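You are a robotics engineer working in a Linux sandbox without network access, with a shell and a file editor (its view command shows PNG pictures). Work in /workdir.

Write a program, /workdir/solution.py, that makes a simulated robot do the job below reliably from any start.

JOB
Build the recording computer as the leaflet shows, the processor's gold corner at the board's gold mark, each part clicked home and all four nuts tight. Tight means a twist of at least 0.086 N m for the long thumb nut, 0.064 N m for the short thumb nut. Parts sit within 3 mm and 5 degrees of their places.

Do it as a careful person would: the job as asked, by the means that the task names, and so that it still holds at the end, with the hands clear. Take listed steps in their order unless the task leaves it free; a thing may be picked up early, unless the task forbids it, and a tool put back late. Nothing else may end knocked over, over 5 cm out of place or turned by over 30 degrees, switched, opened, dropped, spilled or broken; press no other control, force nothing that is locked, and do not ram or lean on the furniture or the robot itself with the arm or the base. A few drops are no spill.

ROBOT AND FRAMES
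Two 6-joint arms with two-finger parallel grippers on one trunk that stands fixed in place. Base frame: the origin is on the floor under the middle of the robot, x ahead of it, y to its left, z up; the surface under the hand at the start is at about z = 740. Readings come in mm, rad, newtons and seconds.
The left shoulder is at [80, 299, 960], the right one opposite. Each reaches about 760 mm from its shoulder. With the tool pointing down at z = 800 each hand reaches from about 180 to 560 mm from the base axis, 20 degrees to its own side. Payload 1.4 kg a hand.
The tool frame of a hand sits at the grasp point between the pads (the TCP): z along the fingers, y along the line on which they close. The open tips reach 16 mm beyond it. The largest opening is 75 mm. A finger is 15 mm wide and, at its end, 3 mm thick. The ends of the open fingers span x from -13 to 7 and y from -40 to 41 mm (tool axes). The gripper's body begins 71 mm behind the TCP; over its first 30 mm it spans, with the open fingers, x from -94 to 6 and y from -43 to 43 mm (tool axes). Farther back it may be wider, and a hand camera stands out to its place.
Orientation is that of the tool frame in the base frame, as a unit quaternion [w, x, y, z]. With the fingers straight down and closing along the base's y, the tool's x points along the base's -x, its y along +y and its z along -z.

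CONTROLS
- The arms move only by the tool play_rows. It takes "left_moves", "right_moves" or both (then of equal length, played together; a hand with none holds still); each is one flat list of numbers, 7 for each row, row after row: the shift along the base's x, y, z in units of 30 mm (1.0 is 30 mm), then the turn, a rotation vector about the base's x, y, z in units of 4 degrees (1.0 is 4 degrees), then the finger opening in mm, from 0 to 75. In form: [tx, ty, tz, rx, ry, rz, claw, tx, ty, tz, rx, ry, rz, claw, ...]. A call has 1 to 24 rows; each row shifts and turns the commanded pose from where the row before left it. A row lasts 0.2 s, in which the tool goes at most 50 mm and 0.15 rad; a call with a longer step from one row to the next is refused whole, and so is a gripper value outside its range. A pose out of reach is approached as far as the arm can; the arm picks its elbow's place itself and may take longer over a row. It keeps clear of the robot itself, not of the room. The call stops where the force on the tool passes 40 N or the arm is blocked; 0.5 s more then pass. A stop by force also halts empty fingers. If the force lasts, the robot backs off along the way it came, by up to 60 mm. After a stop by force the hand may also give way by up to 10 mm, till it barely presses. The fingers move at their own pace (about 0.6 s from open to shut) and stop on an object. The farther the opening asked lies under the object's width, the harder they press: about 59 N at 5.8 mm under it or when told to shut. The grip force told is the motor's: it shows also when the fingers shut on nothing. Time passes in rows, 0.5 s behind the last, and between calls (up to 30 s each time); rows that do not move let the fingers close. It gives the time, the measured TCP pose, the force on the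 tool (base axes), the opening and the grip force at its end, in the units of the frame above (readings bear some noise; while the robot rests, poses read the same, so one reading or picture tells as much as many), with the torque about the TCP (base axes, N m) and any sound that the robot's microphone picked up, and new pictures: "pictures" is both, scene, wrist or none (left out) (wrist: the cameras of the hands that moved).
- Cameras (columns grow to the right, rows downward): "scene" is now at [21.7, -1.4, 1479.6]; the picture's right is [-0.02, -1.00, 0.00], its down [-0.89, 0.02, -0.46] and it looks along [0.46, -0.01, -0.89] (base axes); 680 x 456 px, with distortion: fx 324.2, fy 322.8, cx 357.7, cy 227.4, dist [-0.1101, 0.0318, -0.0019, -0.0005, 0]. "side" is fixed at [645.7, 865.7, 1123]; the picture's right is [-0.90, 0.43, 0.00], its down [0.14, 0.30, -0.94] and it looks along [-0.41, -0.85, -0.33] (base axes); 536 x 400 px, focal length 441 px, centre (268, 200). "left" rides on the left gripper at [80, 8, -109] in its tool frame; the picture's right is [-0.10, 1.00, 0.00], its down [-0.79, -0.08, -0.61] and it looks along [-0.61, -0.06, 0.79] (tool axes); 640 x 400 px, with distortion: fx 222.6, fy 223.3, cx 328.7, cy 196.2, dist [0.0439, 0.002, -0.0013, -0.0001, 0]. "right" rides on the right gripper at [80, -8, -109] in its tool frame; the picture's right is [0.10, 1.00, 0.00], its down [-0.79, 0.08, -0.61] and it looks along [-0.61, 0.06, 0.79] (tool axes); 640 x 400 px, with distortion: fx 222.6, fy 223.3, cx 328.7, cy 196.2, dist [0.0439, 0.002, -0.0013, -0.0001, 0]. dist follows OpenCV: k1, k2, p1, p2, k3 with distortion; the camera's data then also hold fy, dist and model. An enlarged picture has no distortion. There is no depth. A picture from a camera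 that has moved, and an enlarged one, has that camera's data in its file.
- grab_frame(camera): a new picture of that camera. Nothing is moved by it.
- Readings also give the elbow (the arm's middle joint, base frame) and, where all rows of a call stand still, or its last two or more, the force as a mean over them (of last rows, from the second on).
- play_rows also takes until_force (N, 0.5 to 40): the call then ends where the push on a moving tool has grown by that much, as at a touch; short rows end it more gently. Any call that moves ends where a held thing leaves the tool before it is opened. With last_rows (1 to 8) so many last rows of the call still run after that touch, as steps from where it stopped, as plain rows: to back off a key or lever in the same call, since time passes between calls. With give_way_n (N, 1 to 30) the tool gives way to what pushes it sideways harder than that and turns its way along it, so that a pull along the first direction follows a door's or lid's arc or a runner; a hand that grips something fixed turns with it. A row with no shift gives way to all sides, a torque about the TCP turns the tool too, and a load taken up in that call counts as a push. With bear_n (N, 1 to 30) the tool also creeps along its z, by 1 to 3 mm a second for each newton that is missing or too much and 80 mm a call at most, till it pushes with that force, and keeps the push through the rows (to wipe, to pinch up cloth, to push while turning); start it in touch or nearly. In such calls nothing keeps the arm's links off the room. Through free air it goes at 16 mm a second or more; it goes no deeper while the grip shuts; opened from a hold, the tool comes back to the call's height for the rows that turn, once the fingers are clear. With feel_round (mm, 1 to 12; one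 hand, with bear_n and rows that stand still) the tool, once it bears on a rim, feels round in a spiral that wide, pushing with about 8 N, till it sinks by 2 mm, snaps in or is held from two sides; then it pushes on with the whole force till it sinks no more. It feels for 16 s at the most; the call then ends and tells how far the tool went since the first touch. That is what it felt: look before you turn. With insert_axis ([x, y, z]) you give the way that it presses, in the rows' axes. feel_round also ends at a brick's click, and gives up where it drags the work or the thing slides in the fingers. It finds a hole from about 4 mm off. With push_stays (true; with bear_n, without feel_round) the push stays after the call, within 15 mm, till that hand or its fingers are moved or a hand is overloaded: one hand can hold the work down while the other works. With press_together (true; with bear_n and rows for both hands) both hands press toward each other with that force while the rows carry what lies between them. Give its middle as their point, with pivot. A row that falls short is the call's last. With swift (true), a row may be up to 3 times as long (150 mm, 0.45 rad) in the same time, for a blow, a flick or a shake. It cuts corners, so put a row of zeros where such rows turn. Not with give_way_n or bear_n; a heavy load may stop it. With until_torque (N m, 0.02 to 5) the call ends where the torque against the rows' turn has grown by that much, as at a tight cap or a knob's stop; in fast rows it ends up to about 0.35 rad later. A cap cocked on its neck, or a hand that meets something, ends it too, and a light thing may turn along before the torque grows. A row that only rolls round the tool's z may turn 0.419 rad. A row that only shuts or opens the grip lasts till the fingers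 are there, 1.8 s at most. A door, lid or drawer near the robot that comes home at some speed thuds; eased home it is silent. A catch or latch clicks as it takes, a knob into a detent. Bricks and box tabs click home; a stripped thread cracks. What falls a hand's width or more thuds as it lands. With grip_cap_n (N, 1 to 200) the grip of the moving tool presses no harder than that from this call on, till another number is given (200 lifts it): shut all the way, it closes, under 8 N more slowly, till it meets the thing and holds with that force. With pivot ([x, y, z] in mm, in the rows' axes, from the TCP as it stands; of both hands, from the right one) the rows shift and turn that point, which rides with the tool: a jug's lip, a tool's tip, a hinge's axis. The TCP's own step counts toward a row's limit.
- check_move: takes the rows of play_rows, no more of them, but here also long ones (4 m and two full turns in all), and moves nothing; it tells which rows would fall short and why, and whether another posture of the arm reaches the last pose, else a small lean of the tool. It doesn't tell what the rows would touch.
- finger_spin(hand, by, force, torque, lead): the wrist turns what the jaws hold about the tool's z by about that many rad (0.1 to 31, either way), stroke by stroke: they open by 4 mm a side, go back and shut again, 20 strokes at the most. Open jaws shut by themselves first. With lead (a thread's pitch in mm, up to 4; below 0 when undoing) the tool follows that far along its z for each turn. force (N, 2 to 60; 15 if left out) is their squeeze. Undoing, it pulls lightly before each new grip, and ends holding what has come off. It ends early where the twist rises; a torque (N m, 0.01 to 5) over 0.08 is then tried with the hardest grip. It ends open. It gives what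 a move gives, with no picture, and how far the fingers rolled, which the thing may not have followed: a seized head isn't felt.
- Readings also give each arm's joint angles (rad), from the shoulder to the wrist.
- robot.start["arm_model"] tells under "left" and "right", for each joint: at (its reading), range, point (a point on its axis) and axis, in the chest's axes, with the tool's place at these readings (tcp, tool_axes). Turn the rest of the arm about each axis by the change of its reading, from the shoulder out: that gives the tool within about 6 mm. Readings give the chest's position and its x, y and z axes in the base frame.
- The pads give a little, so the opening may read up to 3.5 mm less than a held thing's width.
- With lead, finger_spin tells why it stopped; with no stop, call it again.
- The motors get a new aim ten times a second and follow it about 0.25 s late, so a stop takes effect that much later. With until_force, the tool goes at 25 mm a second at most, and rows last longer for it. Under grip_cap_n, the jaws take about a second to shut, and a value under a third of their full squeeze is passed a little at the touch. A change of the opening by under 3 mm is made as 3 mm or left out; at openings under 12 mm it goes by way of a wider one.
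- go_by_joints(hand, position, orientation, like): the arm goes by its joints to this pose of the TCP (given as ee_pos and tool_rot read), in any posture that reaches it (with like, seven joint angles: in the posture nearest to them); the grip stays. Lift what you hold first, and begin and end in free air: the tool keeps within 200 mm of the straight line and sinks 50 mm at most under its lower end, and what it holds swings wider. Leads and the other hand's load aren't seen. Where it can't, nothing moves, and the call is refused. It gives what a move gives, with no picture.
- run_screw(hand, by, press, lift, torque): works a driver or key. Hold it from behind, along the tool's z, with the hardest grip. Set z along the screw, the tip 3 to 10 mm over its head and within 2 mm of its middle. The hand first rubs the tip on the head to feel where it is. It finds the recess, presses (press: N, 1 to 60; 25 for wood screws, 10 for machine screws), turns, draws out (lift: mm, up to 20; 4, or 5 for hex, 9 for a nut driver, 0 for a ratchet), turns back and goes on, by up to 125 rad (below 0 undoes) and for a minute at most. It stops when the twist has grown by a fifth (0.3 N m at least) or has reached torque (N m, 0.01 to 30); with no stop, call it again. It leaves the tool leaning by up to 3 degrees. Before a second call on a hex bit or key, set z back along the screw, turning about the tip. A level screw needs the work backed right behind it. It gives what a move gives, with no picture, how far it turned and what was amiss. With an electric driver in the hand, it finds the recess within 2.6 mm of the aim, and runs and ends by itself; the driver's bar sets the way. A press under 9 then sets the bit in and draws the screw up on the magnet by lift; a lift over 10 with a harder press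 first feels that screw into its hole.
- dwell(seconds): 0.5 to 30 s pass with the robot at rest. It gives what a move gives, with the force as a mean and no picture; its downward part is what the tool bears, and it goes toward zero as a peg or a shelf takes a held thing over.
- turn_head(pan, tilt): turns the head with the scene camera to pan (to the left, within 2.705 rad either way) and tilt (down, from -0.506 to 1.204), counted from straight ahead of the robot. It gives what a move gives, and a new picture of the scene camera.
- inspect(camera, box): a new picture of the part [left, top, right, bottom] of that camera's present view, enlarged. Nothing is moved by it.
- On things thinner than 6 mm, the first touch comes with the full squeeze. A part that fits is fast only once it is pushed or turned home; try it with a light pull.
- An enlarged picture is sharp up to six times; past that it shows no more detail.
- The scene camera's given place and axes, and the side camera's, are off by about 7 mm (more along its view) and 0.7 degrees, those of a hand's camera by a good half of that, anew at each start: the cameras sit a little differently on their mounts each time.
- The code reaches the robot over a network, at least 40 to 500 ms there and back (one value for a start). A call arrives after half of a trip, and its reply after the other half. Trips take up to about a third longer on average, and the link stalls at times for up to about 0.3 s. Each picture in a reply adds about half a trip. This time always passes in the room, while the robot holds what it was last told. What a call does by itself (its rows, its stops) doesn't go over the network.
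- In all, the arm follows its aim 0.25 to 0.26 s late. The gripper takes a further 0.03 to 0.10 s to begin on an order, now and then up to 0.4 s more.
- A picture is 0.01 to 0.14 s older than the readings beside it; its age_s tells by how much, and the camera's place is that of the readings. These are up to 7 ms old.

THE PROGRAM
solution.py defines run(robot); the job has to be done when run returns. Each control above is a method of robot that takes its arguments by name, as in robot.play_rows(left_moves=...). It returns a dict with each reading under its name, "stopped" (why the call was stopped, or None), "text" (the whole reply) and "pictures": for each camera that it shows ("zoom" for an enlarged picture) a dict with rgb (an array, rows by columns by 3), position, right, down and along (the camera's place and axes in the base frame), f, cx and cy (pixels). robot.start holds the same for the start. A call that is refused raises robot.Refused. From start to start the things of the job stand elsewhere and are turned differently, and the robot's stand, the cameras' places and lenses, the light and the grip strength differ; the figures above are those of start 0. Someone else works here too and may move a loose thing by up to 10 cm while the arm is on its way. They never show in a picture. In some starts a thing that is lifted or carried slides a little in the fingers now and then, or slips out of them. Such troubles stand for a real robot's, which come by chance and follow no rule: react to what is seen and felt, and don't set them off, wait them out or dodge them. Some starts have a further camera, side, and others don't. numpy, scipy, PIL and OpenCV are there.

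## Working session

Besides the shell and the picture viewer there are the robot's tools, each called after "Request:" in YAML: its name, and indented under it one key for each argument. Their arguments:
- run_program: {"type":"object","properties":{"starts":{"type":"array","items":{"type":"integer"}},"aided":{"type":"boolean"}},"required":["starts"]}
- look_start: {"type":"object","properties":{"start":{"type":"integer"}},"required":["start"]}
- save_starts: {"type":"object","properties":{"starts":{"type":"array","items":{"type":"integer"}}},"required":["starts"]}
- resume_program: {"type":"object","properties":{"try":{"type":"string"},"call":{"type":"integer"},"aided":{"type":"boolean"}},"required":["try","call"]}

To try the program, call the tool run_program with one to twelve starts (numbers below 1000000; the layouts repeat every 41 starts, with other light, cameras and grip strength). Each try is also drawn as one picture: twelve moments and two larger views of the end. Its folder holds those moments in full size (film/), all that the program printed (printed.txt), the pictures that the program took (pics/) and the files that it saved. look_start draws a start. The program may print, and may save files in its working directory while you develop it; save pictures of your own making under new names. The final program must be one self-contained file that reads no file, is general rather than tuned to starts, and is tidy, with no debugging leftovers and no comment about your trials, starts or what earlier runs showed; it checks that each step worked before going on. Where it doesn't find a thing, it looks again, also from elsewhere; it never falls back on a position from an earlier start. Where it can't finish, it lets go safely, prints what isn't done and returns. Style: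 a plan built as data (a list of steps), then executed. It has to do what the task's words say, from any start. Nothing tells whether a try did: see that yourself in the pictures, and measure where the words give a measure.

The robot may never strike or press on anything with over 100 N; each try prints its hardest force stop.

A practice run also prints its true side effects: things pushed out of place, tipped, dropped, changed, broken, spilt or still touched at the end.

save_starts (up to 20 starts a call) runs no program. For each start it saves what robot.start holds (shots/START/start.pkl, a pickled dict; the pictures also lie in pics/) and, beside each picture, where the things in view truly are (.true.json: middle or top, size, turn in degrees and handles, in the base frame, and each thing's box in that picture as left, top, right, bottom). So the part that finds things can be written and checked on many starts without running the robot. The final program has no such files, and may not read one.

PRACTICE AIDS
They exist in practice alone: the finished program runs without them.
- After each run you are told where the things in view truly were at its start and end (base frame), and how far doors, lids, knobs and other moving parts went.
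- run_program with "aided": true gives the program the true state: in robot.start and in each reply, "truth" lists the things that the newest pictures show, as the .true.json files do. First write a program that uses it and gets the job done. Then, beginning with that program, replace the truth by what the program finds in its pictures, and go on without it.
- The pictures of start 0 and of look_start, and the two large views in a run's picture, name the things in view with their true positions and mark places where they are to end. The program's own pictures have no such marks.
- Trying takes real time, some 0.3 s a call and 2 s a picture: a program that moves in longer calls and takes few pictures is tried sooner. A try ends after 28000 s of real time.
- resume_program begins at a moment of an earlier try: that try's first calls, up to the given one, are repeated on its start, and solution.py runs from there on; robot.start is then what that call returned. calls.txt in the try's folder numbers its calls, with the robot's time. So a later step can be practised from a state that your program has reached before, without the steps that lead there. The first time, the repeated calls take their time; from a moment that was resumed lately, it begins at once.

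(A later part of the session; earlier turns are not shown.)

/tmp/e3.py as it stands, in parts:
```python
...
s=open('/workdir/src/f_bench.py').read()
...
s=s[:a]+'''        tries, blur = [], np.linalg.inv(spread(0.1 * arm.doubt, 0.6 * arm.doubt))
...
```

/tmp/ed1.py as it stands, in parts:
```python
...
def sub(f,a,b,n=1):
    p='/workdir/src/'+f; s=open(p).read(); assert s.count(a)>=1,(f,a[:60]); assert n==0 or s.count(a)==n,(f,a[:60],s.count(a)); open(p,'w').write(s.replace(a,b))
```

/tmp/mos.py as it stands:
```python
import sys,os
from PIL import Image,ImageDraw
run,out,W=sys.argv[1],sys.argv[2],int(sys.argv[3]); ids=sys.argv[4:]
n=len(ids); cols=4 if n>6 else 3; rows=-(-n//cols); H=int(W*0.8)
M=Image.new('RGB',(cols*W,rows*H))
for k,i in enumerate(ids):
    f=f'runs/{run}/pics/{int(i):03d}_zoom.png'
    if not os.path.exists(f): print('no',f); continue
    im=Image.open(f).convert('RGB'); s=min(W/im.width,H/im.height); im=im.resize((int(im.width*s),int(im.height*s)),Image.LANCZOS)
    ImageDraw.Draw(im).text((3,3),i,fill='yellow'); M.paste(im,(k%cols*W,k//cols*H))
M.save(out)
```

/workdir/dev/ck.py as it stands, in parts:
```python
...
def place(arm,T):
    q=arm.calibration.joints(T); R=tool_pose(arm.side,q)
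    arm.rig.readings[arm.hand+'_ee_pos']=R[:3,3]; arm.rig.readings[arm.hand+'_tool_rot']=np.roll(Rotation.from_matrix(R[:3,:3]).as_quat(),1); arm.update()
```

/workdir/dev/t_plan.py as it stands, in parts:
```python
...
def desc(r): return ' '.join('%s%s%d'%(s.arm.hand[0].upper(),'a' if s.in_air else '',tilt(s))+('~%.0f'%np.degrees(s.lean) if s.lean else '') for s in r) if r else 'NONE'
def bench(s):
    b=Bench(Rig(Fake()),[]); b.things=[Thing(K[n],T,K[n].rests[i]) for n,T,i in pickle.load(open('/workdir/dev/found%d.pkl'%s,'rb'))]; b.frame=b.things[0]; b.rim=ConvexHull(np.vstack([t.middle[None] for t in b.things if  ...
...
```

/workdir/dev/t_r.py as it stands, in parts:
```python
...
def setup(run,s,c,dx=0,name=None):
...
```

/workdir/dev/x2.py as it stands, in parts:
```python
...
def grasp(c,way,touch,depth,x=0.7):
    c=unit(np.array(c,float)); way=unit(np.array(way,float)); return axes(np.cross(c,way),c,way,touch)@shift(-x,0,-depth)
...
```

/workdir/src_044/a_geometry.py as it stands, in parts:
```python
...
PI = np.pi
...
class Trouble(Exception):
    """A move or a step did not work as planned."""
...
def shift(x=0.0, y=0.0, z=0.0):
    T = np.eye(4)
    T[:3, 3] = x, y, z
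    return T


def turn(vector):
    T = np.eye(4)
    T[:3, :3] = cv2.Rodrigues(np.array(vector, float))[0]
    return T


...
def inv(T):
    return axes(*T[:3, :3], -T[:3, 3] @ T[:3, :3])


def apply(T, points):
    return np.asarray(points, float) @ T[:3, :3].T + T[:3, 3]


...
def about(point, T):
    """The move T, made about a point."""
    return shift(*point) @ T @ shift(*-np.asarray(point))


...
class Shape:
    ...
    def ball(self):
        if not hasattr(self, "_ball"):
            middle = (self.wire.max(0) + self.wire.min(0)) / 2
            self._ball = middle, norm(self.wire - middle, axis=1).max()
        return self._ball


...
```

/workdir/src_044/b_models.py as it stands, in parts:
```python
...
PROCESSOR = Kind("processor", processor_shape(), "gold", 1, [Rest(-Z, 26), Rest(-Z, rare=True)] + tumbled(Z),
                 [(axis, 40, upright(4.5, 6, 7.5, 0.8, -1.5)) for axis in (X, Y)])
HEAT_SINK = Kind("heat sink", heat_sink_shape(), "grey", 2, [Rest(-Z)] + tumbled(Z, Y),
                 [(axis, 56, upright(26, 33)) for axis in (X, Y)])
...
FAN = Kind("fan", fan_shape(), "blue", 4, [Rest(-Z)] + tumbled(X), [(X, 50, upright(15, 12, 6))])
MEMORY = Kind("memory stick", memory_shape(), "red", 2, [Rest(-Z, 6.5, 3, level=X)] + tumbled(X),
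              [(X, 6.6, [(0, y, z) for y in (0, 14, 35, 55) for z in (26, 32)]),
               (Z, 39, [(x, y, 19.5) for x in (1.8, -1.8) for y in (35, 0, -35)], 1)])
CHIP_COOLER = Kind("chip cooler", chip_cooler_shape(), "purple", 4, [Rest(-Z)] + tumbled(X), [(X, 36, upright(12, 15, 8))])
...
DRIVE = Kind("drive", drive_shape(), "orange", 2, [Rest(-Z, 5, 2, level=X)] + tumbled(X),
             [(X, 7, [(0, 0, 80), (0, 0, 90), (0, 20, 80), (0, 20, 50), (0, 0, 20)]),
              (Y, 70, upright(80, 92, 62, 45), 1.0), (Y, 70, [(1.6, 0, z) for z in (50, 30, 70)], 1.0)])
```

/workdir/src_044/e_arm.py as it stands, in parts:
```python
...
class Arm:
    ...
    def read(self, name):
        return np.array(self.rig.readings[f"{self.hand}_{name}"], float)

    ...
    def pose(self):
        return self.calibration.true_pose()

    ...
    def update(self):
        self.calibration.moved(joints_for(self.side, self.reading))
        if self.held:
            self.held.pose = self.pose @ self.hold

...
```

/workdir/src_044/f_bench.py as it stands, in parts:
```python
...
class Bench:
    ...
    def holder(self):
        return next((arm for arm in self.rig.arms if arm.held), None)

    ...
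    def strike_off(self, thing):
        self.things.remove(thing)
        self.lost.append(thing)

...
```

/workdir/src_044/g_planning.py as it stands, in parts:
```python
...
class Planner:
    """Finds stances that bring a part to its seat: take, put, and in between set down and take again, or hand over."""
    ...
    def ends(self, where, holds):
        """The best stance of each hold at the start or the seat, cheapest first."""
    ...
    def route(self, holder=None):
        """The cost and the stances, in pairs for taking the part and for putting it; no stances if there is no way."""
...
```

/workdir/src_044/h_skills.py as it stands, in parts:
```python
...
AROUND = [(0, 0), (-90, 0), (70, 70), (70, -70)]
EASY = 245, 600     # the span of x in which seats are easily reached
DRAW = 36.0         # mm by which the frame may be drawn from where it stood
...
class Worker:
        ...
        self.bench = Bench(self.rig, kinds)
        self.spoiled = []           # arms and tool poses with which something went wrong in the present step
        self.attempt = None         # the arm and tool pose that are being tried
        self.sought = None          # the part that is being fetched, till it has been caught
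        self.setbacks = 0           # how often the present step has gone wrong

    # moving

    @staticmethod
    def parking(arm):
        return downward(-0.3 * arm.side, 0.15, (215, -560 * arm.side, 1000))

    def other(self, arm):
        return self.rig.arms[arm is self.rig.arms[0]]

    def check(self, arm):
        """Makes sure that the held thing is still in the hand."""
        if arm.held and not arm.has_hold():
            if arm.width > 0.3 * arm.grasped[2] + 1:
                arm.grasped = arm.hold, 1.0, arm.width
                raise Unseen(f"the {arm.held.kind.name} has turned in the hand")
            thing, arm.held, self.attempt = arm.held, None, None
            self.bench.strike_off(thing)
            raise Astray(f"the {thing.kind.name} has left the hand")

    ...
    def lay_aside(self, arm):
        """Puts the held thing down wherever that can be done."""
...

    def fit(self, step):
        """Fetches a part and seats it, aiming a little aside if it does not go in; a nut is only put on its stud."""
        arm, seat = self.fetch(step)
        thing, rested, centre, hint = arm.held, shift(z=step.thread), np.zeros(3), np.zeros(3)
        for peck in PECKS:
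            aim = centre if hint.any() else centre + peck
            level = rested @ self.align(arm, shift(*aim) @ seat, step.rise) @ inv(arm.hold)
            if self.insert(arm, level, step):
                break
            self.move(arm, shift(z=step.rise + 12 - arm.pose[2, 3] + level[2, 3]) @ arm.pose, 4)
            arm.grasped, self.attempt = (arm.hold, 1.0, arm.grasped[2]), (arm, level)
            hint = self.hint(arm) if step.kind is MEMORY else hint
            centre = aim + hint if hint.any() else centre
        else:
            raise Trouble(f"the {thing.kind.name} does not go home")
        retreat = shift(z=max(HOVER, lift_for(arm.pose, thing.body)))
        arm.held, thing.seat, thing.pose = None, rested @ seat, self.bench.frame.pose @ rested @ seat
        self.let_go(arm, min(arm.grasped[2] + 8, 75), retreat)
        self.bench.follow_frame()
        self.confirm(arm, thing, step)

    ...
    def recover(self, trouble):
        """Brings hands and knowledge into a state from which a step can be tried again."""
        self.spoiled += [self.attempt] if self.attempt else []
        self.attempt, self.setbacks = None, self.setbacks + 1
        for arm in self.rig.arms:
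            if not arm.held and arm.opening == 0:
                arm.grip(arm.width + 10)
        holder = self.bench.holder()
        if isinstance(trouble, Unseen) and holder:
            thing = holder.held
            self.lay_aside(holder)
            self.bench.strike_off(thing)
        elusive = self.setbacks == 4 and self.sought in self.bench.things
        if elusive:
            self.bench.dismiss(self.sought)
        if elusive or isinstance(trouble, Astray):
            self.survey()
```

View /tmp/m1.png

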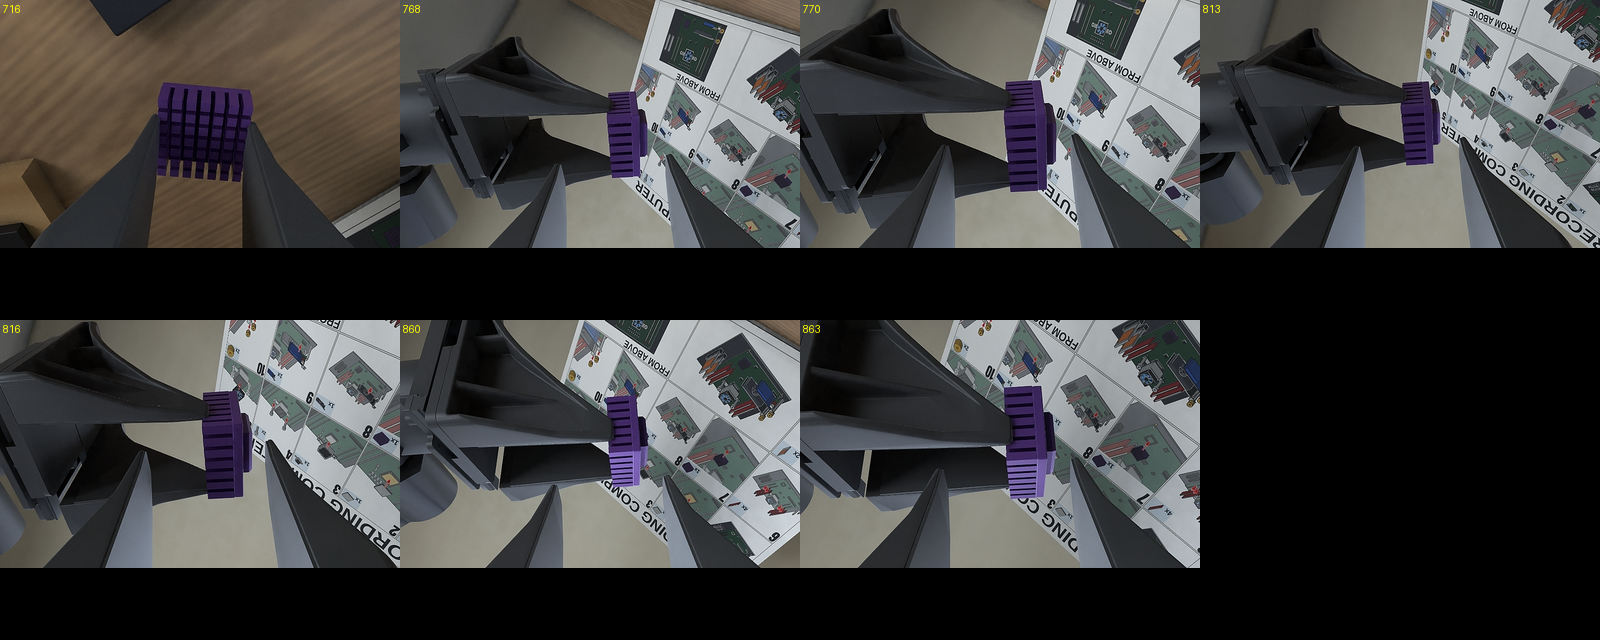

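View /tmp/m2.png

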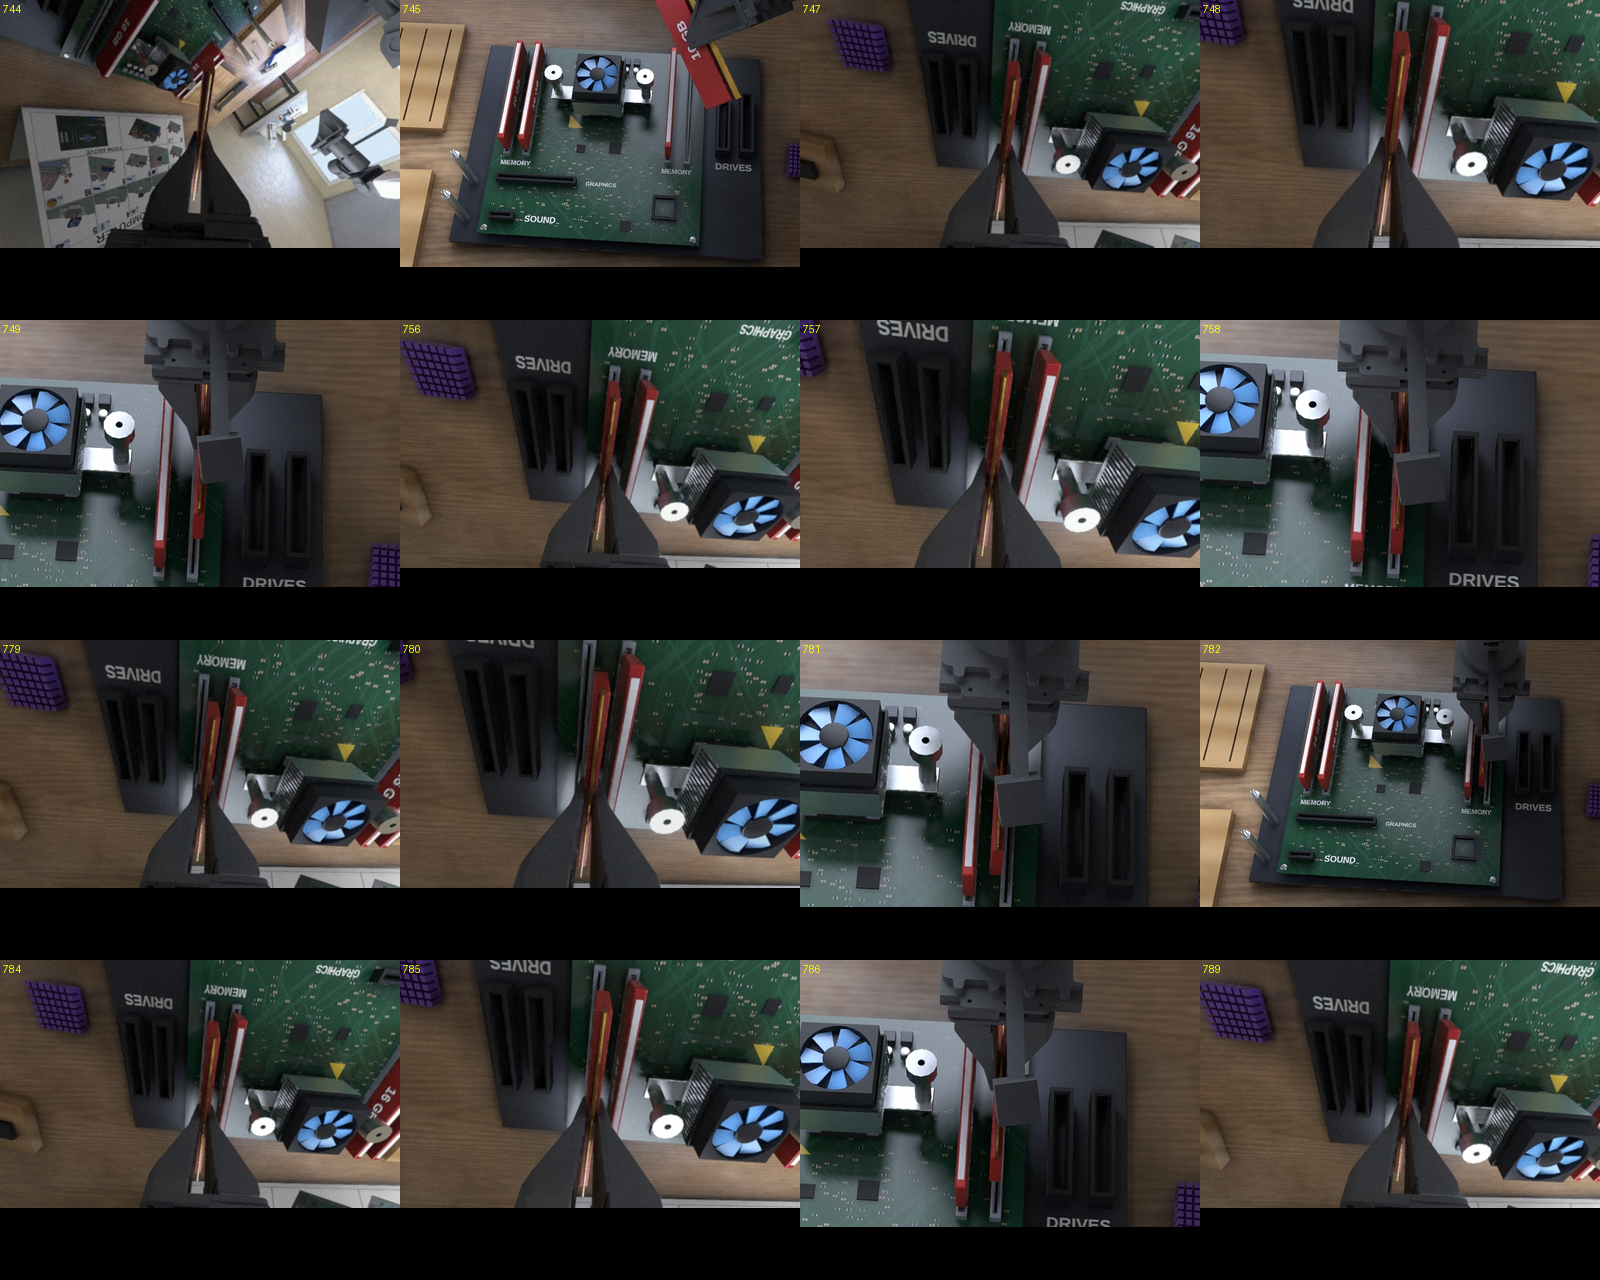

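```bash
cd /workdir; grep -n "^DRIVE" -A3 src/b_models.py; grep -n "def drive_shape" -A8 src/b_models.py; grep -n "class Unseen\|class Astray\|class Trouble" -A2 src/*.py; grep -n "def update" -A6 src/e_arm.py; grep -n "def tumbled" -A4 src/b_models.py; grep -n "def ball" -A5 src/*.py; grep -n "def recognise" -A22 src/c_vision.py; grep -n "def strike_off" -A8 src/f_bench.py;  grep -n "def dismiss" -A8 src/f_bench.py; cat src/devlog.py | grep -n -i "overtime" -A3; cat dev/ck.py | head -30; grep -n "=====" runs/043_start136/printed.txt | head -20
python /tmp/mos.py 044_start156 /tmp/m1.png 400 661 663 664 665 666 667 668 669 695 696 700 701 704 705 716 721 2>&1 | tr '\n' ' '
```

```text
323:DRIVE = Kind("drive", drive_shape(), "orange", 2, [Rest(-Z, 5, 2, level=X)] + tumbled(X),
324-             [(X, 7, [(0, 0, 80), (0, 0, 90), (0, 20, 80), (0, 20, 50), (0, 0, 20)]),
325-              (Y, 70, upright(80, 92, 62, 45), 1.0), (Y, 70, [(1.6, 0, z) for z in (50, 30, 70)], 1.0)])
163:def drive_shape():
164-    shape = Shape(3.0).box(pm(3.5), pm(35), (0, 100), foot=0.5)
165-    for x in pm(3.55):
166-        shape.loop([(x, y, z) for y, z in ((-27.6, 39.5), (27.6, 39.5), (27.6, 88.5), (-27.6, 88.5))])
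167-        shape.paint("orange", x, pm(22), (42, 45), 4)
168-        for y in (-1, 1):
169-            shape.paint("orange", x, pm(1.5, 24.5 * y), (43, 85), 4).paint("grey", x, 31.5 * y, (30, 95))
170-    return shape.paint("grey", 0, pm(30), 100, 8)
171-
src/a_geometry.py:26:class Trouble(Exception):
src/a_geometry.py-27-    """A move or a step did not work as planned."""
src/a_geometry.py-28-
--
src/a_geometry.py:30:class Astray(Trouble):
src/a_geometry.py-31-    """Something is not where it was taken to be."""
src/a_geometry.py-32-
--
src/a_geometry.py:34:class Unseen(Astray):
src/a_geometry.py-35-    """The part in a hand is not to be made out."""
src/a_geometry.py-36-
214:    def update(self):
215-        self.calibration.moved(joints_for(self.side, self.reading))
216-        if self.held:
217-            self.held.pose = self.pose @ self.hold
218-
219-    def play(self, commands, opening=None, **options):
220-        """Plays one row for each commanded pose. Gives the last reply."""
279:def tumbled(*downs):
280-    return [Rest(down, 0, 3, 3, True) for down in downs]
281-
282-
283-def nut_rests(side):
src/a_geometry.py:240:    def ball(self):
src/a_geometry.py-241-        if not hasattr(self, "_ball"):
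src/a_geometry.py-242-            middle = (self.wire.max(0) + self.wire.min(0)) / 2
src/a_geometry.py-243-            self._ball = middle, norm(self.wire - middle, axis=1).max()
src/a_geometry.py-244-        return self._ball
src/a_geometry.py-245-
424:def recognise(pictures, shape, pose, bodies, prior):
425-    """Tries many poses that the prior allows and fits the likeliest. Gives the best and the share of its edges found."""
426-    rng, root, stamps = np.random.default_rng(0), np.linalg.cholesky(np.linalg.inv(prior)), []
427-    for picture in pictures:
428-        _, points, tangents, weights = visible_edges(picture, shape, pose, bodies)
429-        if len(points) >= 8:
430-            along, skip = unit(np.einsum("nij,nj->ni", picture.slopes(points), tangents)), 1 + len(points) // 160
431-            stamp = np.c_[along[:, 0] ** 2 - along[:, 1] ** 2, 2 * along[:, 0] * along[:, 1]] * weights[:, None]
432-            stamps.append((picture, points[::skip] - pose[:3, 3], skip * stamp[::skip], float(picture.grain(points).mean())))
433-    if not stamps:
434-        return pose, 0.0
435-
436-    def likeliest(steps, blur, count):
437-        """The steps that bring the edges best onto those of the pictures, no two of them alike."""
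438-        turns, scores, tracks, best = Rotation.from_rotvec(steps[:, :3]).as_matrix().transpose(0, 2, 1), 0, [], []
439-        for picture, points, stamp, grain in stamps:
440-            pixels = np.concatenate([picture.project(points @ turns[k] + pose[:3, 3] + steps[k, None, 3:]).astype(np.float32)
441-                                     for k in np.array_split(np.arange(len(steps)), 6)])
442-            scores = scores + (sample(edge_field(picture, round(max(blur / grain, 1.0), 1)), pixels) * stamp).sum((1, 2))
443-            tracks.append(pixels[:, ::4] * np.float32(grain))
444-        tracks = np.concatenate(tracks, 1)
445-        for _ in range(count):
446-            best.append(scores.argmax())
146:    def strike_off(self, thing):
147-        self.things.remove(thing)
148-        self.lost.append(thing)
149-
150-    def dismiss(self, thing):
151-        self.ghosts.append(thing.body)
152-        self.strike_off(thing)
153-
154-    def look(self, arm):
150:    def dismiss(self, thing):
151-        self.ghosts.append(thing.body)
152-        self.strike_off(thing)
153-
154-    def look(self, arm):
155-        """A picture by a hand's camera; it also tells the arm where it truly is."""
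156-        pictures, doubt = functools.cache(lambda k: arm.picture(WIDE_VIEWS[k])), arm.doubt
157-        for reach, k in itertools.product(sorted({float(np.clip(3 * doubt, 5, 40)), 40.0}), (0, 1)):
158-            picture = pictures(k)
50:def OVERTIME(rig): return rig.readings['time']>state.get('limit',3600)
51:__all__=['LOG','ST','SHOT','MARK','RESUME','PLAYED','DUMP','DROP','OVERTIME']
from hook import *
from i_job import *
import re
def ck(run,start,call):
    """worker at the last checkpoint at or before call"""
    L=[(int(m[1]),float(m[2]),l) for l in open('/workdir/runs/%s_start%d/log.txt'%(run,start)) if l.startswith('=====') for m in [re.search(r'@(\d+)/(\d+)',l)]]
    n,t,l=[e for e in L if e[0]<=call][-1]
    t0=os.path.getmtime('/workdir/runs/%s_start%d/log.txt'%(run,start))
    for f in sorted(glob.glob('/workdir/ck/*.pkl'),key=lambda f:abs(os.path.getmtime(f)-t0)):
        if abs(float(os.path.basename(f).split('_')[0])-t)<0.6:
            (w,left),m=load(f,None)
            if m==n: print(l.strip()); return w,(PLAN[-left] if isinstance(left,int) else next_step(w,[PLAN[(lambda j:j+((j>=14)+(j>=18))*(int(run)<42))(k+3*(not hasattr(w,"setbacks")))] for k in left]))
def place(arm,T):
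    q=arm.calibration.joints(T); R=tool_pose(arm.side,q)
    arm.rig.readings[arm.hand+'_ee_pos']=R[:3,3]; arm.rig.readings[arm.hand+'_tool_rot']=np.roll(Rotation.from_matrix(R[:3,:3]).as_quat(),1); arm.update()
no runs/044_start156/pics/663_zoom.png no runs/044_start156/pics/664_zoom.png no runs/044_start156/pics/665_zoom.png no runs/044_start156/pics/668_zoom.png no runs/044_start156/pics/669_zoom.png 
```

View /tmp/m1.png

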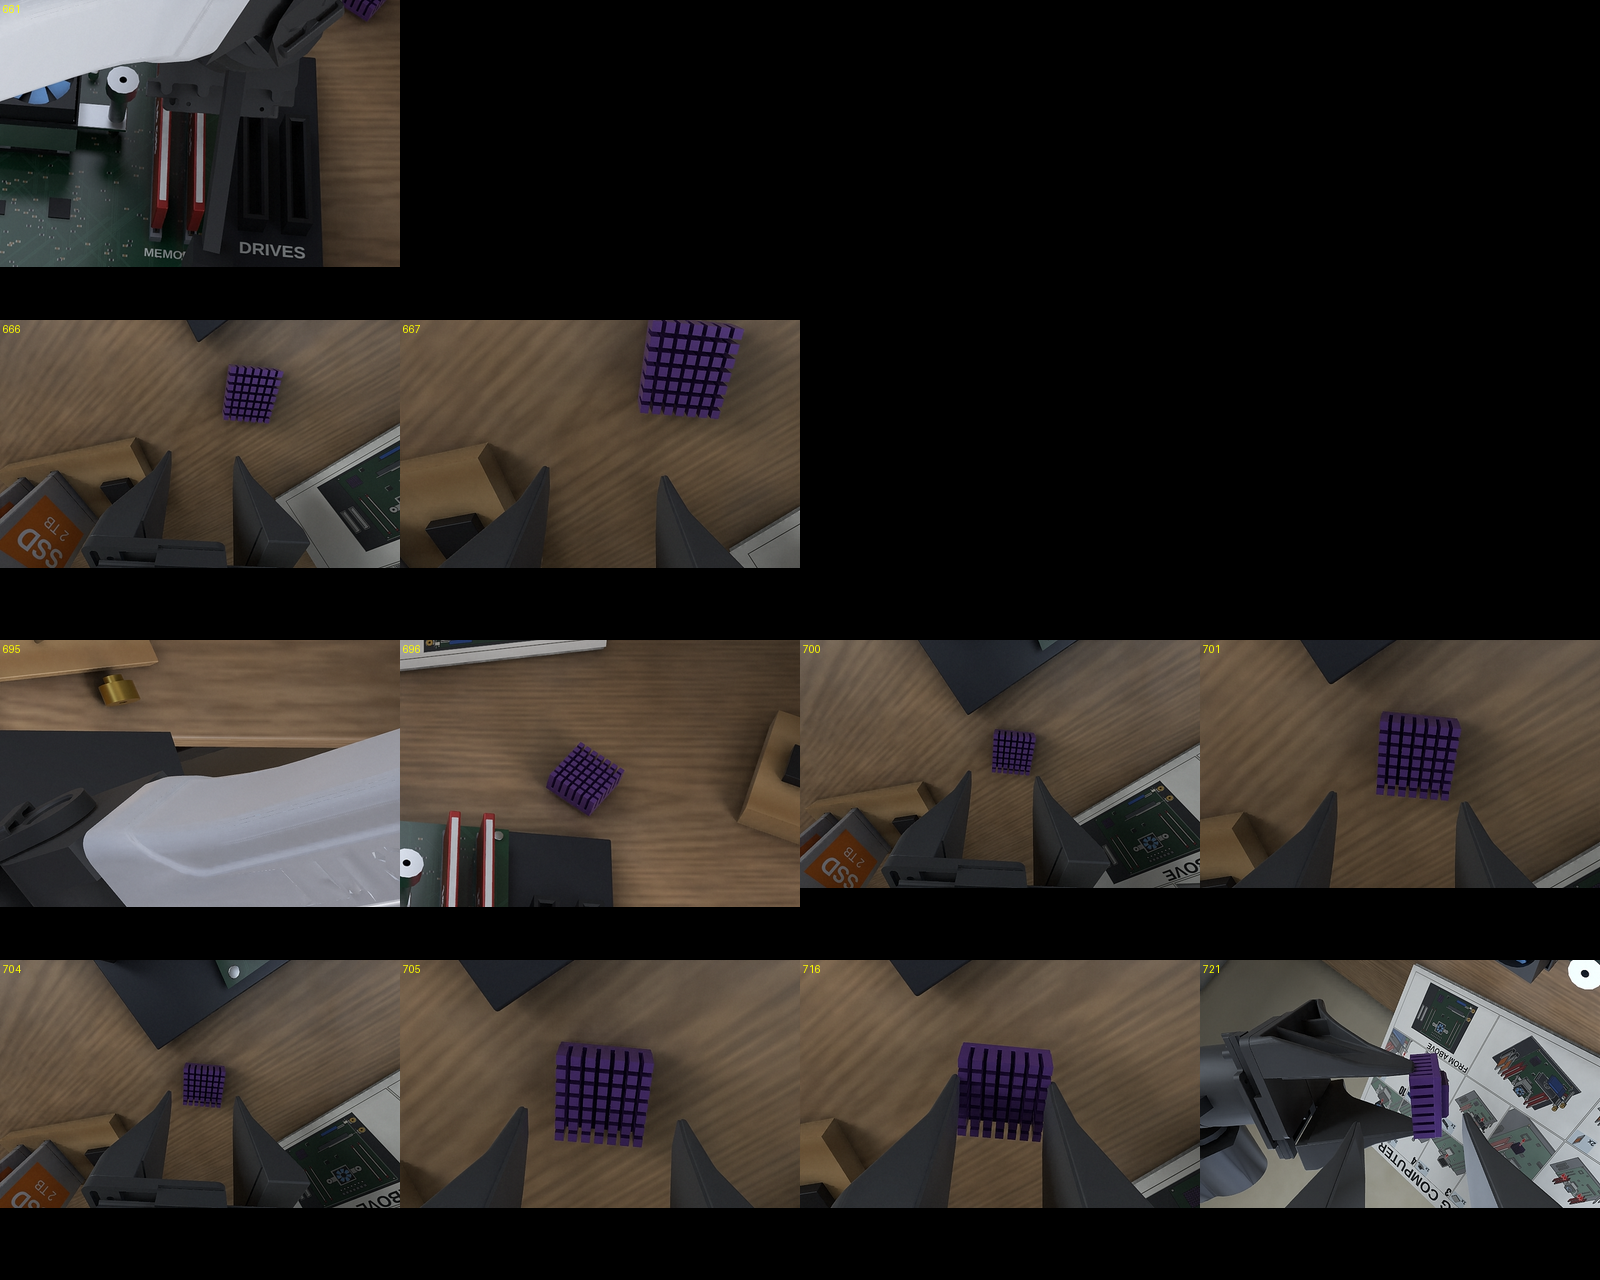

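```bash
cd /workdir; sed -n 60,145p src/f_bench.py; grep -n "def find" -A26 src/d_finding.py | sed -n 1,60p; grep -n "class StrayFinder" -A48 src/d_finding.py; grep -n "def best_of" -A6 src/*.py
```

```text
            raise Astray("the frame has moved")
        if np.dot(apart(pose, frame.pose), (1, 2.5)) > 0.7:
            self.move_frame(pose)

    def panorama(self):
        """The whole table at the head camera's sharpest."""
        lens = self.rig.lenses["scene"]
        grid = np.array(list(itertools.product(np.arange(150, 781, 30), np.arange(-660, 721, 30), (TABLE, TABLE + 60))))
        pixels = lens.pixels(apply(inv(self.head), grid))
        pixels = pixels[((pixels > 0) & (pixels < lens.size)).all(1)]
        width, height = (math.ceil(v / 6) for v in lens.size)
        tiles = []
        for top in range(int(pixels[:, 1].min()), int(pixels[:, 1].max()) - 8, height - 6):
            columns = pixels[(pixels[:, 1] >= top) & (pixels[:, 1] < top + height), 0]
            count = math.ceil((np.ptp(columns) - 8) / (width - 8))
            for left in np.linspace(columns.min(), columns.max() - width, count).astype(int).tolist():
                shot = self.rig.inspect("scene", [left, top, left + width, top + height])
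                tiles.append(Picture(shot["rgb"], shot["f"], (shot["cx"], shot["cy"]), self.head))
        whole = mosaic(tiles)
        whole.screens = self.screens()
        return whole

    def first_view(self):
        """Turns the head to the table, finds the frame and levels the world's axes by it."""
        self.head = camera_pose(self.rig.call("turn_head", **HEAD)["pictures"]["scene"])
        self.rig.call("dwell", seconds=2)
        picture = self.panorama()
        found = Finder(picture, []).find(FRAME)
        if not found:
            raise Trouble("the frame is not to be seen")
        self.frame = Thing(FRAME, flat(*found.pose[:2, 3], yaw_of(found.pose)), Rest(-Z, 8.6, 0.1, 0.2))
        self.head = picture.pose = self.frame.pose @ inv(found.pose) @ self.head
        self.home = self.frame.pose[0, 3]
        self.board_chart = Chart([picture], self.frame.pose, pm(122), pm(122), BOARD_TOP, 0.5, 16)
        return picture

    def later_view(self):
        """Looks again, and finds the frame again."""
        picture = self.panorama()
        found = Finder(picture, []).near(FRAME, self.frame.middle, 200, [self.frame.rest])
        if found and found.score > 0.35:
            self.move_frame(found.pose)
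        return picture

    def survey(self):
        """Finds all loose things with the head's camera, anew where they are not as they were, and charts the table."""
        picture = self.later_view() if self.frame else self.first_view()
        DUMP("survey", picture, self.things, self.lost, self.ghosts, self.frame, self.kinds, self.earlier and self.earlier.rgb)  # dev
        held = [arm.held for arm in self.rig.arms]
        former = [thing for thing in self.things[1:] if thing.seat is None and thing not in held]
        self.things = [self.frame] + [thing for thing in self.things[1:] if thing not in former]
        finder = Finder(picture, self.bodies(), self.ghosts)
        beyond = flat(*self.frame.pose[:2, 3] + (250, 0), 0)
        foot = finder.find(LEAFLET_FOOT, [beyond[:3, 3]], 200, 0.3)
        self.things += [Thing(LEAFLET, foot.pose if foot else beyond, LEAFLET.rests[0]), finder.brink(self.frame)]
        parts = [thing for thing in former if thing.kind in self.kinds]
        kept = [thing for thing in parts if hidden(picture.screens, picture.eye, thing.surround(0)).mean() > 0.4
                or finder.confirms(thing, parts)]
        self.lost += [thing for thing in parts if thing not in kept]
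        self.things += kept
        if self.earlier:
            racks = [thing.body for thing in former if thing.kind.shape in FLOORS]
            self.find_strays(StrayFinder(picture, self.bodies() + racks, self.ghosts, self.earlier))
        self.earlier = self.earlier or finder.view
        finder.bodies = self.bodies()
        self.things += finder.parts(self.missing())
        finder.bodies.append((TRUNK, shift(14)))
        self.things += finder.furniture(self.frame, [thing for thing in self.things if thing.seat is None and thing not in held], former)
        self.lost = [thing for thing in self.lost if thing.kind in self.missing()]
        if self.rim is None:
            feet = [thing.middle for thing in self.things if thing.kind is not BRINK]
            self.rim = ConvexHull(np.vstack(feet + [apply(self.frame.pose, FRAME.shape.corners[0] * 0.9)])[:, :2]).equations
        self.table_chart = Chart([picture], np.eye(4), (130, 860), (-700, 760), TABLE, 1.0, 36)
        self.table_chart.forget(picture, self.bodies() + picture.screens)
        LOG("survey", [(t.kind.name, round(t.score, 2)) for t in self.things if 0 < t.score < 0.6], "missing", [k.name for k in self.missing()])
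        SHOT(picture.cut(np.array([[160, -560, 740], [160, 600, 740], [760, 620, 740], [760, -550, 740]]), 1.0), self.bodies(), "survey")

    def find_strays(self, finder, reach=np.inf):
        """Looks for the missing parts, each round the place where it was lost."""
        for kind in self.missing():
            lost = next((thing for thing in self.lost[::-1] if thing.kind is kind), None)
            found = lost and finder.stray(kind, lost.spot, reach)
            if found:
                self.things.append(found)
                self.lost.remove(lost)

175:    def find(self, kind, hints=(), radius=None, least=0.46):
176-        """The best match of a kind, or None; it looks at the hinted places first. It counts as known from then on."""
177-        seeds = list(hints) + ([] if radius else self.seeds(kind))
178-        best = None
179-        for rare, seed in itertools.product((False, True), seeds):
180-            rests = [rest for rest in kind.rests if rest.rare == rare]
181-            best = best_of([best, self.near(kind, seed, radius or 0.5 * kind.shape.ball()[1] + 14, rests)], least)
182-            if best and best.score > (0.58 if radius else 0.62 if kind.colour else 0.7):
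183-                break
184-        if best:
185-            self.bodies.append(best.body)
186-        return best
187-
188-    def brink(self, frame):
189-        """The table's near edge: a long line at which the colour of the wood ends. Else it lies in the trunk's shadow."""
190-        free = self.interest(self.view, 4).astype(np.float32)
191-        odd = np.clip(norm(chroma(self.view.smooth(1.5)) - self.wood, axis=2) / 0.15, 0, 1).astype(np.float32)
192-        poses = [flat(x, 0, yaw) for x in np.arange(212, 300, 2.0) for yaw in rad(np.arange(-3, 3.1, 0.3))]
193-
194-        def along(image, dx):
195-            pixels = self.view.project(np.array([apply(T, np.outer(np.arange(-550, 551, 10), Y) + dx * X) for T in poses]))
196-            return sample(image * free, pixels).sum(1) / np.maximum(sample(free, pixels).sum(1), 60)
197-
198-        scores = np.minimum(-along(edge_field(self.view, 1.0)[..., 0], 0), along(odd, -14) - along(odd, 6) + 0.1)
199-        scores *= [T[0, 3] < frame.surround(20)[:, 0].min() for T in poses]
200-        LOG("  brink %.2f" % scores.max(), poses[scores.argmax()][0, 3])
201-        thing = Thing(BRINK, poses[scores.argmax()] if scores.max() > 0.38 else flat(150, 0, 0), BRINK.rests[0])
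245:class StrayFinder(Finder):
246-    """Finds a part that has fallen or has been moved: it may lie on the frame or a rack, or lean on something.
247-
248-    Given an earlier view from the same place, it heeds only what has changed since.
249-    """
250-
251-    def __init__(self, picture, bodies, ghosts, earlier=None):
252-        super().__init__(picture, bodies, ghosts)
253-        self.changed = np.ones(self.view.valid.shape, np.float32)
254-        if earlier:
255-            now, then = self.view.smooth(), earlier.smooth()
256-            then = then * np.median((now + 1) / (then + 1), (0, 1))
257-            change = contrast(now - then, (now + then).mean(2, keepdims=True) / 2)
258-            self.changed = cv2.dilate(np.clip((change - 0.07) / 0.08, 0, 1).astype(np.float32), np.ones((5, 5)))
259-
260-    def interest(self, view, margin=0):
261-        changed = self.view.plan_view(view.grid, tuple(view.size), self.changed)[0]
262-        return changed * view.valid * view.free_of(self.covers(*FLOORS) + self.posts + view.screens, margin)
263-
264-    def evidence(self, kind):
265-        colours = [kind.colour] if kind in (MEMORY, FAN) else kind.shape.spots
266-        return np.max([likeness(self.view.smooth(), self.wood, colour) for colour in colours], 0)
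267-
268-    def lodge(self, thing):
269-        """Brings a thing nearer to the camera till it is clear of all else, and gives the gap that is left."""
270-        for height in range(0, 100, 3):
271-            gap = clearance([(thing.kind.shape, thing.raised(height))], self.bodies + self.bulk, 12)
272-            if gap > -2.5 or thing.rest.height:
273-                break
274-        if height:
275-            thing.pose, thing.rest = thing.raised(height), Rest(thing.rest.down, height, 12, 5, True)
276-        return gap
277-
278-    def refine(self, thing, reach):
279-        gap = self.lodge(thing)
280-        super().refine(thing, reach)
281-        if thing.rest.mm > 4:
282-            thing.rest = Rest(-thing.pose[2, :3], apply(thing.pose, thing.kind.shape.wire)[:, 2].min() - TABLE, 6, 5, True)
283-            thing.score -= 0.1 * (gap > 10)
284-        covered = 1 - self.view.free_of([thing.body], 1)
285-        around = cv2.dilate(covered, np.ones((25, 25))) * self.evidence(thing.kind) * self.interest(self.view)
286-        explained = ((around * covered).sum() + 1) / (around.sum() + 1)
287-        thing.score *= (0.7 + 0.3 * explained) * (0.5 + 0.5 * (self.changed * covered).sum() / (covered.sum() + 1))
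288-        return thing
289-
290-    def stray(self, kind, hint=None, reach=np.inf):
291-        """The best match of a kind, within a reach of the hinted place and the nearer to it the better; or None."""
292-        size = kind.shape.ball()[1]
293-        away = 0 if hint is None else norm(self.view.on_level(np.mgrid[:self.view.size[0], :self.view.size[1]].T, TABLE)
src/d_finding.py:78:def best_of(things, least=0.0):
src/d_finding.py-79-    return max((thing for thing in things if thing and thing.score > least), key=lambda thing: thing.score, default=None)
src/d_finding.py-80-
src/d_finding.py-81-
src/d_finding.py-82-class Finder:
src/d_finding.py-83-    """Finds things of known kinds in one picture of the table. Ghosts are bodies that a close look showed not to be there."""
src/d_finding.py-84-
```

```bash
cd /workdir; sed -n 293,307p src/d_finding.py; grep -n "def near" -A24 src/d_finding.py; grep -n "def confirms" -A12 src/d_finding.py
cat > /tmp/e9.py <<'E'
exec(open('/tmp/ed1.py').read())
sub('h_skills.py','''        else:
            raise Trouble(f"the {thing.kind.name} does not go home")
''','''        else:
            if thing.rest.rare and step.kind in (MEMORY, DRIVE):
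                self.doubt_way_up(arm)
            raise Trouble(f"the {thing.kind.name} does not go home")
''')
sub('h_skills.py','''    def fit(self, step):
''','''    @staticmethod
    def doubt_way_up(arm):
        """A flat part that has lain on its side looks much the same upside down; from now on it is taken to be held so."""
        arm.hold = arm.hold @ about(arm.held.kind.shape.ball()[0], turn(X * PI))
        arm.grasped = arm.hold, 1.0, arm.grasped[2]
        arm.update()

    def fit(self, step):
''')
sub('h_skills.py','''        if isinstance(trouble, Unseen) and holder:
            thing = holder.held
            self.lay_aside(holder)
            self.bench.strike_off(thing)
''','''        thing = holder and holder.held
        suspect = thing and thing.kind in BLOCKS and self.setbacks % (2 if thing.rest.rare else 4) == 0
        if thing and (suspect or isinstance(trouble, Unseen)):
            self.lay_aside(holder)
            self.bench.strike_off(thing)
''')
sub('h_skills.py','''        if elusive or isinstance(trouble, Astray):''','''        if suspect or elusive or isinstance(trouble, Astray):''')
sub('h_skills.py','''EASY = 245''','''BLOCKS = PROCESSOR, HEAT_SINK, FAN, CHIP_COOLER     # parts that can be put down for a fresh look at how they are turned
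EASY = 245''')
E
python /tmp/e9.py; diff -r src_044 src -x __pycache__ | grep -c '^>'; grep "=====" runs/043_start136/log.txt | head -30
cat > dev/t_flip.py <<'E'
from t_r import *
w,step=setup('043','136','488'); b=w.bench
t=[t for t in b.things if t.kind is step.kind and t.seat is None][0]
seat=b.frame.pose@step.seat
p=Planner(b,t,seat,step.rise); s=p.ends('seat',p.holds)[0]; arm=s.arm
place(arm,shift(z=18)@s.tool); arm.held=t; arm.hold=inv(s.tool)@seat; arm.grasped=(arm.hold,1.0,5.6); arm.update()
w.doubt_way_up(arm); print(t.pose.round(1), t.middle)
t0=time.time(); p=Planner(b,t,seat,step.rise,[(arm,s.tool)]); cost,r=p.route(arm); print(desc(r),cost,time.time()-t0)
print([ (x.arm.hand, apply(x.grasp.pose,[.7,0,12]).round()) for x in r])
E
cd dev; timeout 100 python t_flip.py
```

```text
        away = 0 if hint is None else norm(self.view.on_level(np.mgrid[:self.view.size[0], :self.view.size[1]].T, TABLE)
                                           - self.behind(hint), axis=2)
        evidence = self.evidence(kind) * (0.3 + np.clip(self.corners / 0.15, 0, 0.7)) * (away < reach) / (1 + (away / 200) ** 2)
        seeds = self.peaks(evidence, 0.3 * size, 0.9 * size, 0.008, 6)
        plain = [self.near(kind, seed, 0.5 * size + 14, kind.rests) for seed in seeds]
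        order = np.argsort([0.03 * k - (thing.score if thing else 0) for k, thing in enumerate(plain)])
        best = best_of(plain)
        for k in order[:3]:
            best = best_of([best, self.near(kind, seeds[k], 0.5 * size + 14, kind.leanings, 18, 12)])
            if best and best.score > 0.55:
                break
        LOG("  stray", kind.name, [round(t.score, 2) for t in plain if t], best and (round(best.score, 2), best.middle, best.rest.down, best.rest.height))
        if best and best.score > 0.4:
            self.bodies.append(best.body)
            return best
155:    def near(self, kind, seed, radius, rests, fineness=28, count=8):
156-        """The best match of a kind within a radius of a place on the table; so many likely ones are fitted."""
157-        middle, size = kind.shape.ball()
158-        cell = float(np.clip(size / fineness, 1.0, 4.0))
159-        tries = []
160-        for rest in rests:
161-            folds = (kind.folds or 1000) if abs(rest.down[2]) > 0.995 else 1
162-            yaws = np.linspace(0, 2 * PI / folds, int(np.ceil(2.6 * size / cell / folds)), endpoint=False)
163-            poses = [kind.resting(rest, yaw) for yaw in yaws if np.cos(yaw) >= np.cos(kind.sway)]
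164-            x, y, _ = self.view.on_level(self.view.project(seed), apply(poses[0], middle)[2])
165-            reach = radius + (kind is LONG_NUT) * min(0.7 * norm(seed[:2] - (x, y)), 25)
166-            found = hunt(self.picture, self.wood, kind.shape, [shift(x, y) @ T for T in poses], reach, cell, self.interest)
167-            others = [entry for entry in found if apart(entry[1], found[0][1])[1] > 40]
168-            tries += [(share * score, Thing(kind, pose, rest, eye=self.picture.eye))
169-                      for share, (score, pose) in zip((1, 0.85), found[:1] + others[:1])]
170-        tries.sort(key=lambda entry: -entry[0])
171-        things = [self.refine(thing, 2.2 * cell) for score, thing in tries[:count] if score > 0.55 * tries[0][0]]
172-        taken = [apply(T, middle) for shape, T in self.bodies if shape is kind.shape]
173-        return best_of(thing for thing in things if all(norm(thing.middle - place) > 14 for place in taken))
174-
175-    def find(self, kind, hints=(), radius=None, least=0.46):
176-        """The best match of a kind, or None; it looks at the hinted places first. It counts as known from then on."""
177-        seeds = list(hints) + ([] if radius else self.seeds(kind))
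178-        best = None
179-        for rare, seed in itertools.product((False, True), seeds):
205:    def confirms(self, thing, others):
206-        """Whether a thing still lies among the others as it did."""
207-        finder = copy.copy(self)
208-        finder.bodies = self.bodies + [other.body for other in others if other is not thing]
209-        seen = finder.refine(replace(thing, eye=self.picture.eye), 2.5)
210-        return seen.score > 0.35 and abs(self.picture.project(seen.surround(0)) - self.picture.project(thing.surround(0))).max() < 9
211-
212-    def behind(self, point):
213-        """The place on the table that the camera sees behind a point."""
214-        return self.view.on_level(self.view.project(point), TABLE)
215-
216-    def parts(self, wanted, least=0.46):
217-        """Looks for one part of each kind listed, first where such parts may stand in a row."""
14
===== survey the table @1/1 cpu1
===== calibrate the hands @33/45 cpu71
===== find the hidden parts @59/85 cpu77
===== seat the processor @69/119 cpu86
===== seat the heat sink @144/233 cpu104
===== screw on long nut 2 @190/305 cpu117
===== screw on long nut 1 @323/587 cpu134
===== bring the frame into easy reach @433/820 cpu147
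===== click in the fan @435/822 cpu147
===== click in memory stick 4 @488/899 cpu159
===== click in memory stick 2 @1172/1944 cpu293
===== click in memory stick 1 @1221/2040 cpu323
===== click in memory stick 3 @1267/2111 cpu336
===== click in the chip cooler @1312/2171 cpu348
===== bring the cards' slots into easy reach @1358/2239 cpu357
===== click in the graphics card @1360/2240 cpu357
===== click in the sound card @1410/2316 cpu369
===== screw on short nut 1 @1454/2385 cpu383
===== screw on short nut 2 @1590/2660 cpu404
===== bring the bays into easy reach @1732/2950 cpu427
===== click in drive 2 @1734/2951 cpu427
===== click in drive 1 @1775/3019 cpu440
===== click in memory stick 4 @488/899 cpu159
[[  0.1  -1.   -0.  510.1]
 [ -1.   -0.1   0.  -98.3]
 [ -0.    0.   -1.  823.3]
 [  0.    0.    0.    1. ]] [510.02 -98.22 803.85]
R15 Ra64 La47 La55 Ra79 R30 8.376910640194723 14.842262744903564
[('right', array([-0., -0., 13.])), ('right', array([-0., -0., 13.])), ('left', array([ 0., 35., 32.])), ('left', array([ 0., 35., 32.])), ('right', array([ 0.,  0., 26.])), ('right', array([ 0.,  0., 26.]))]
```

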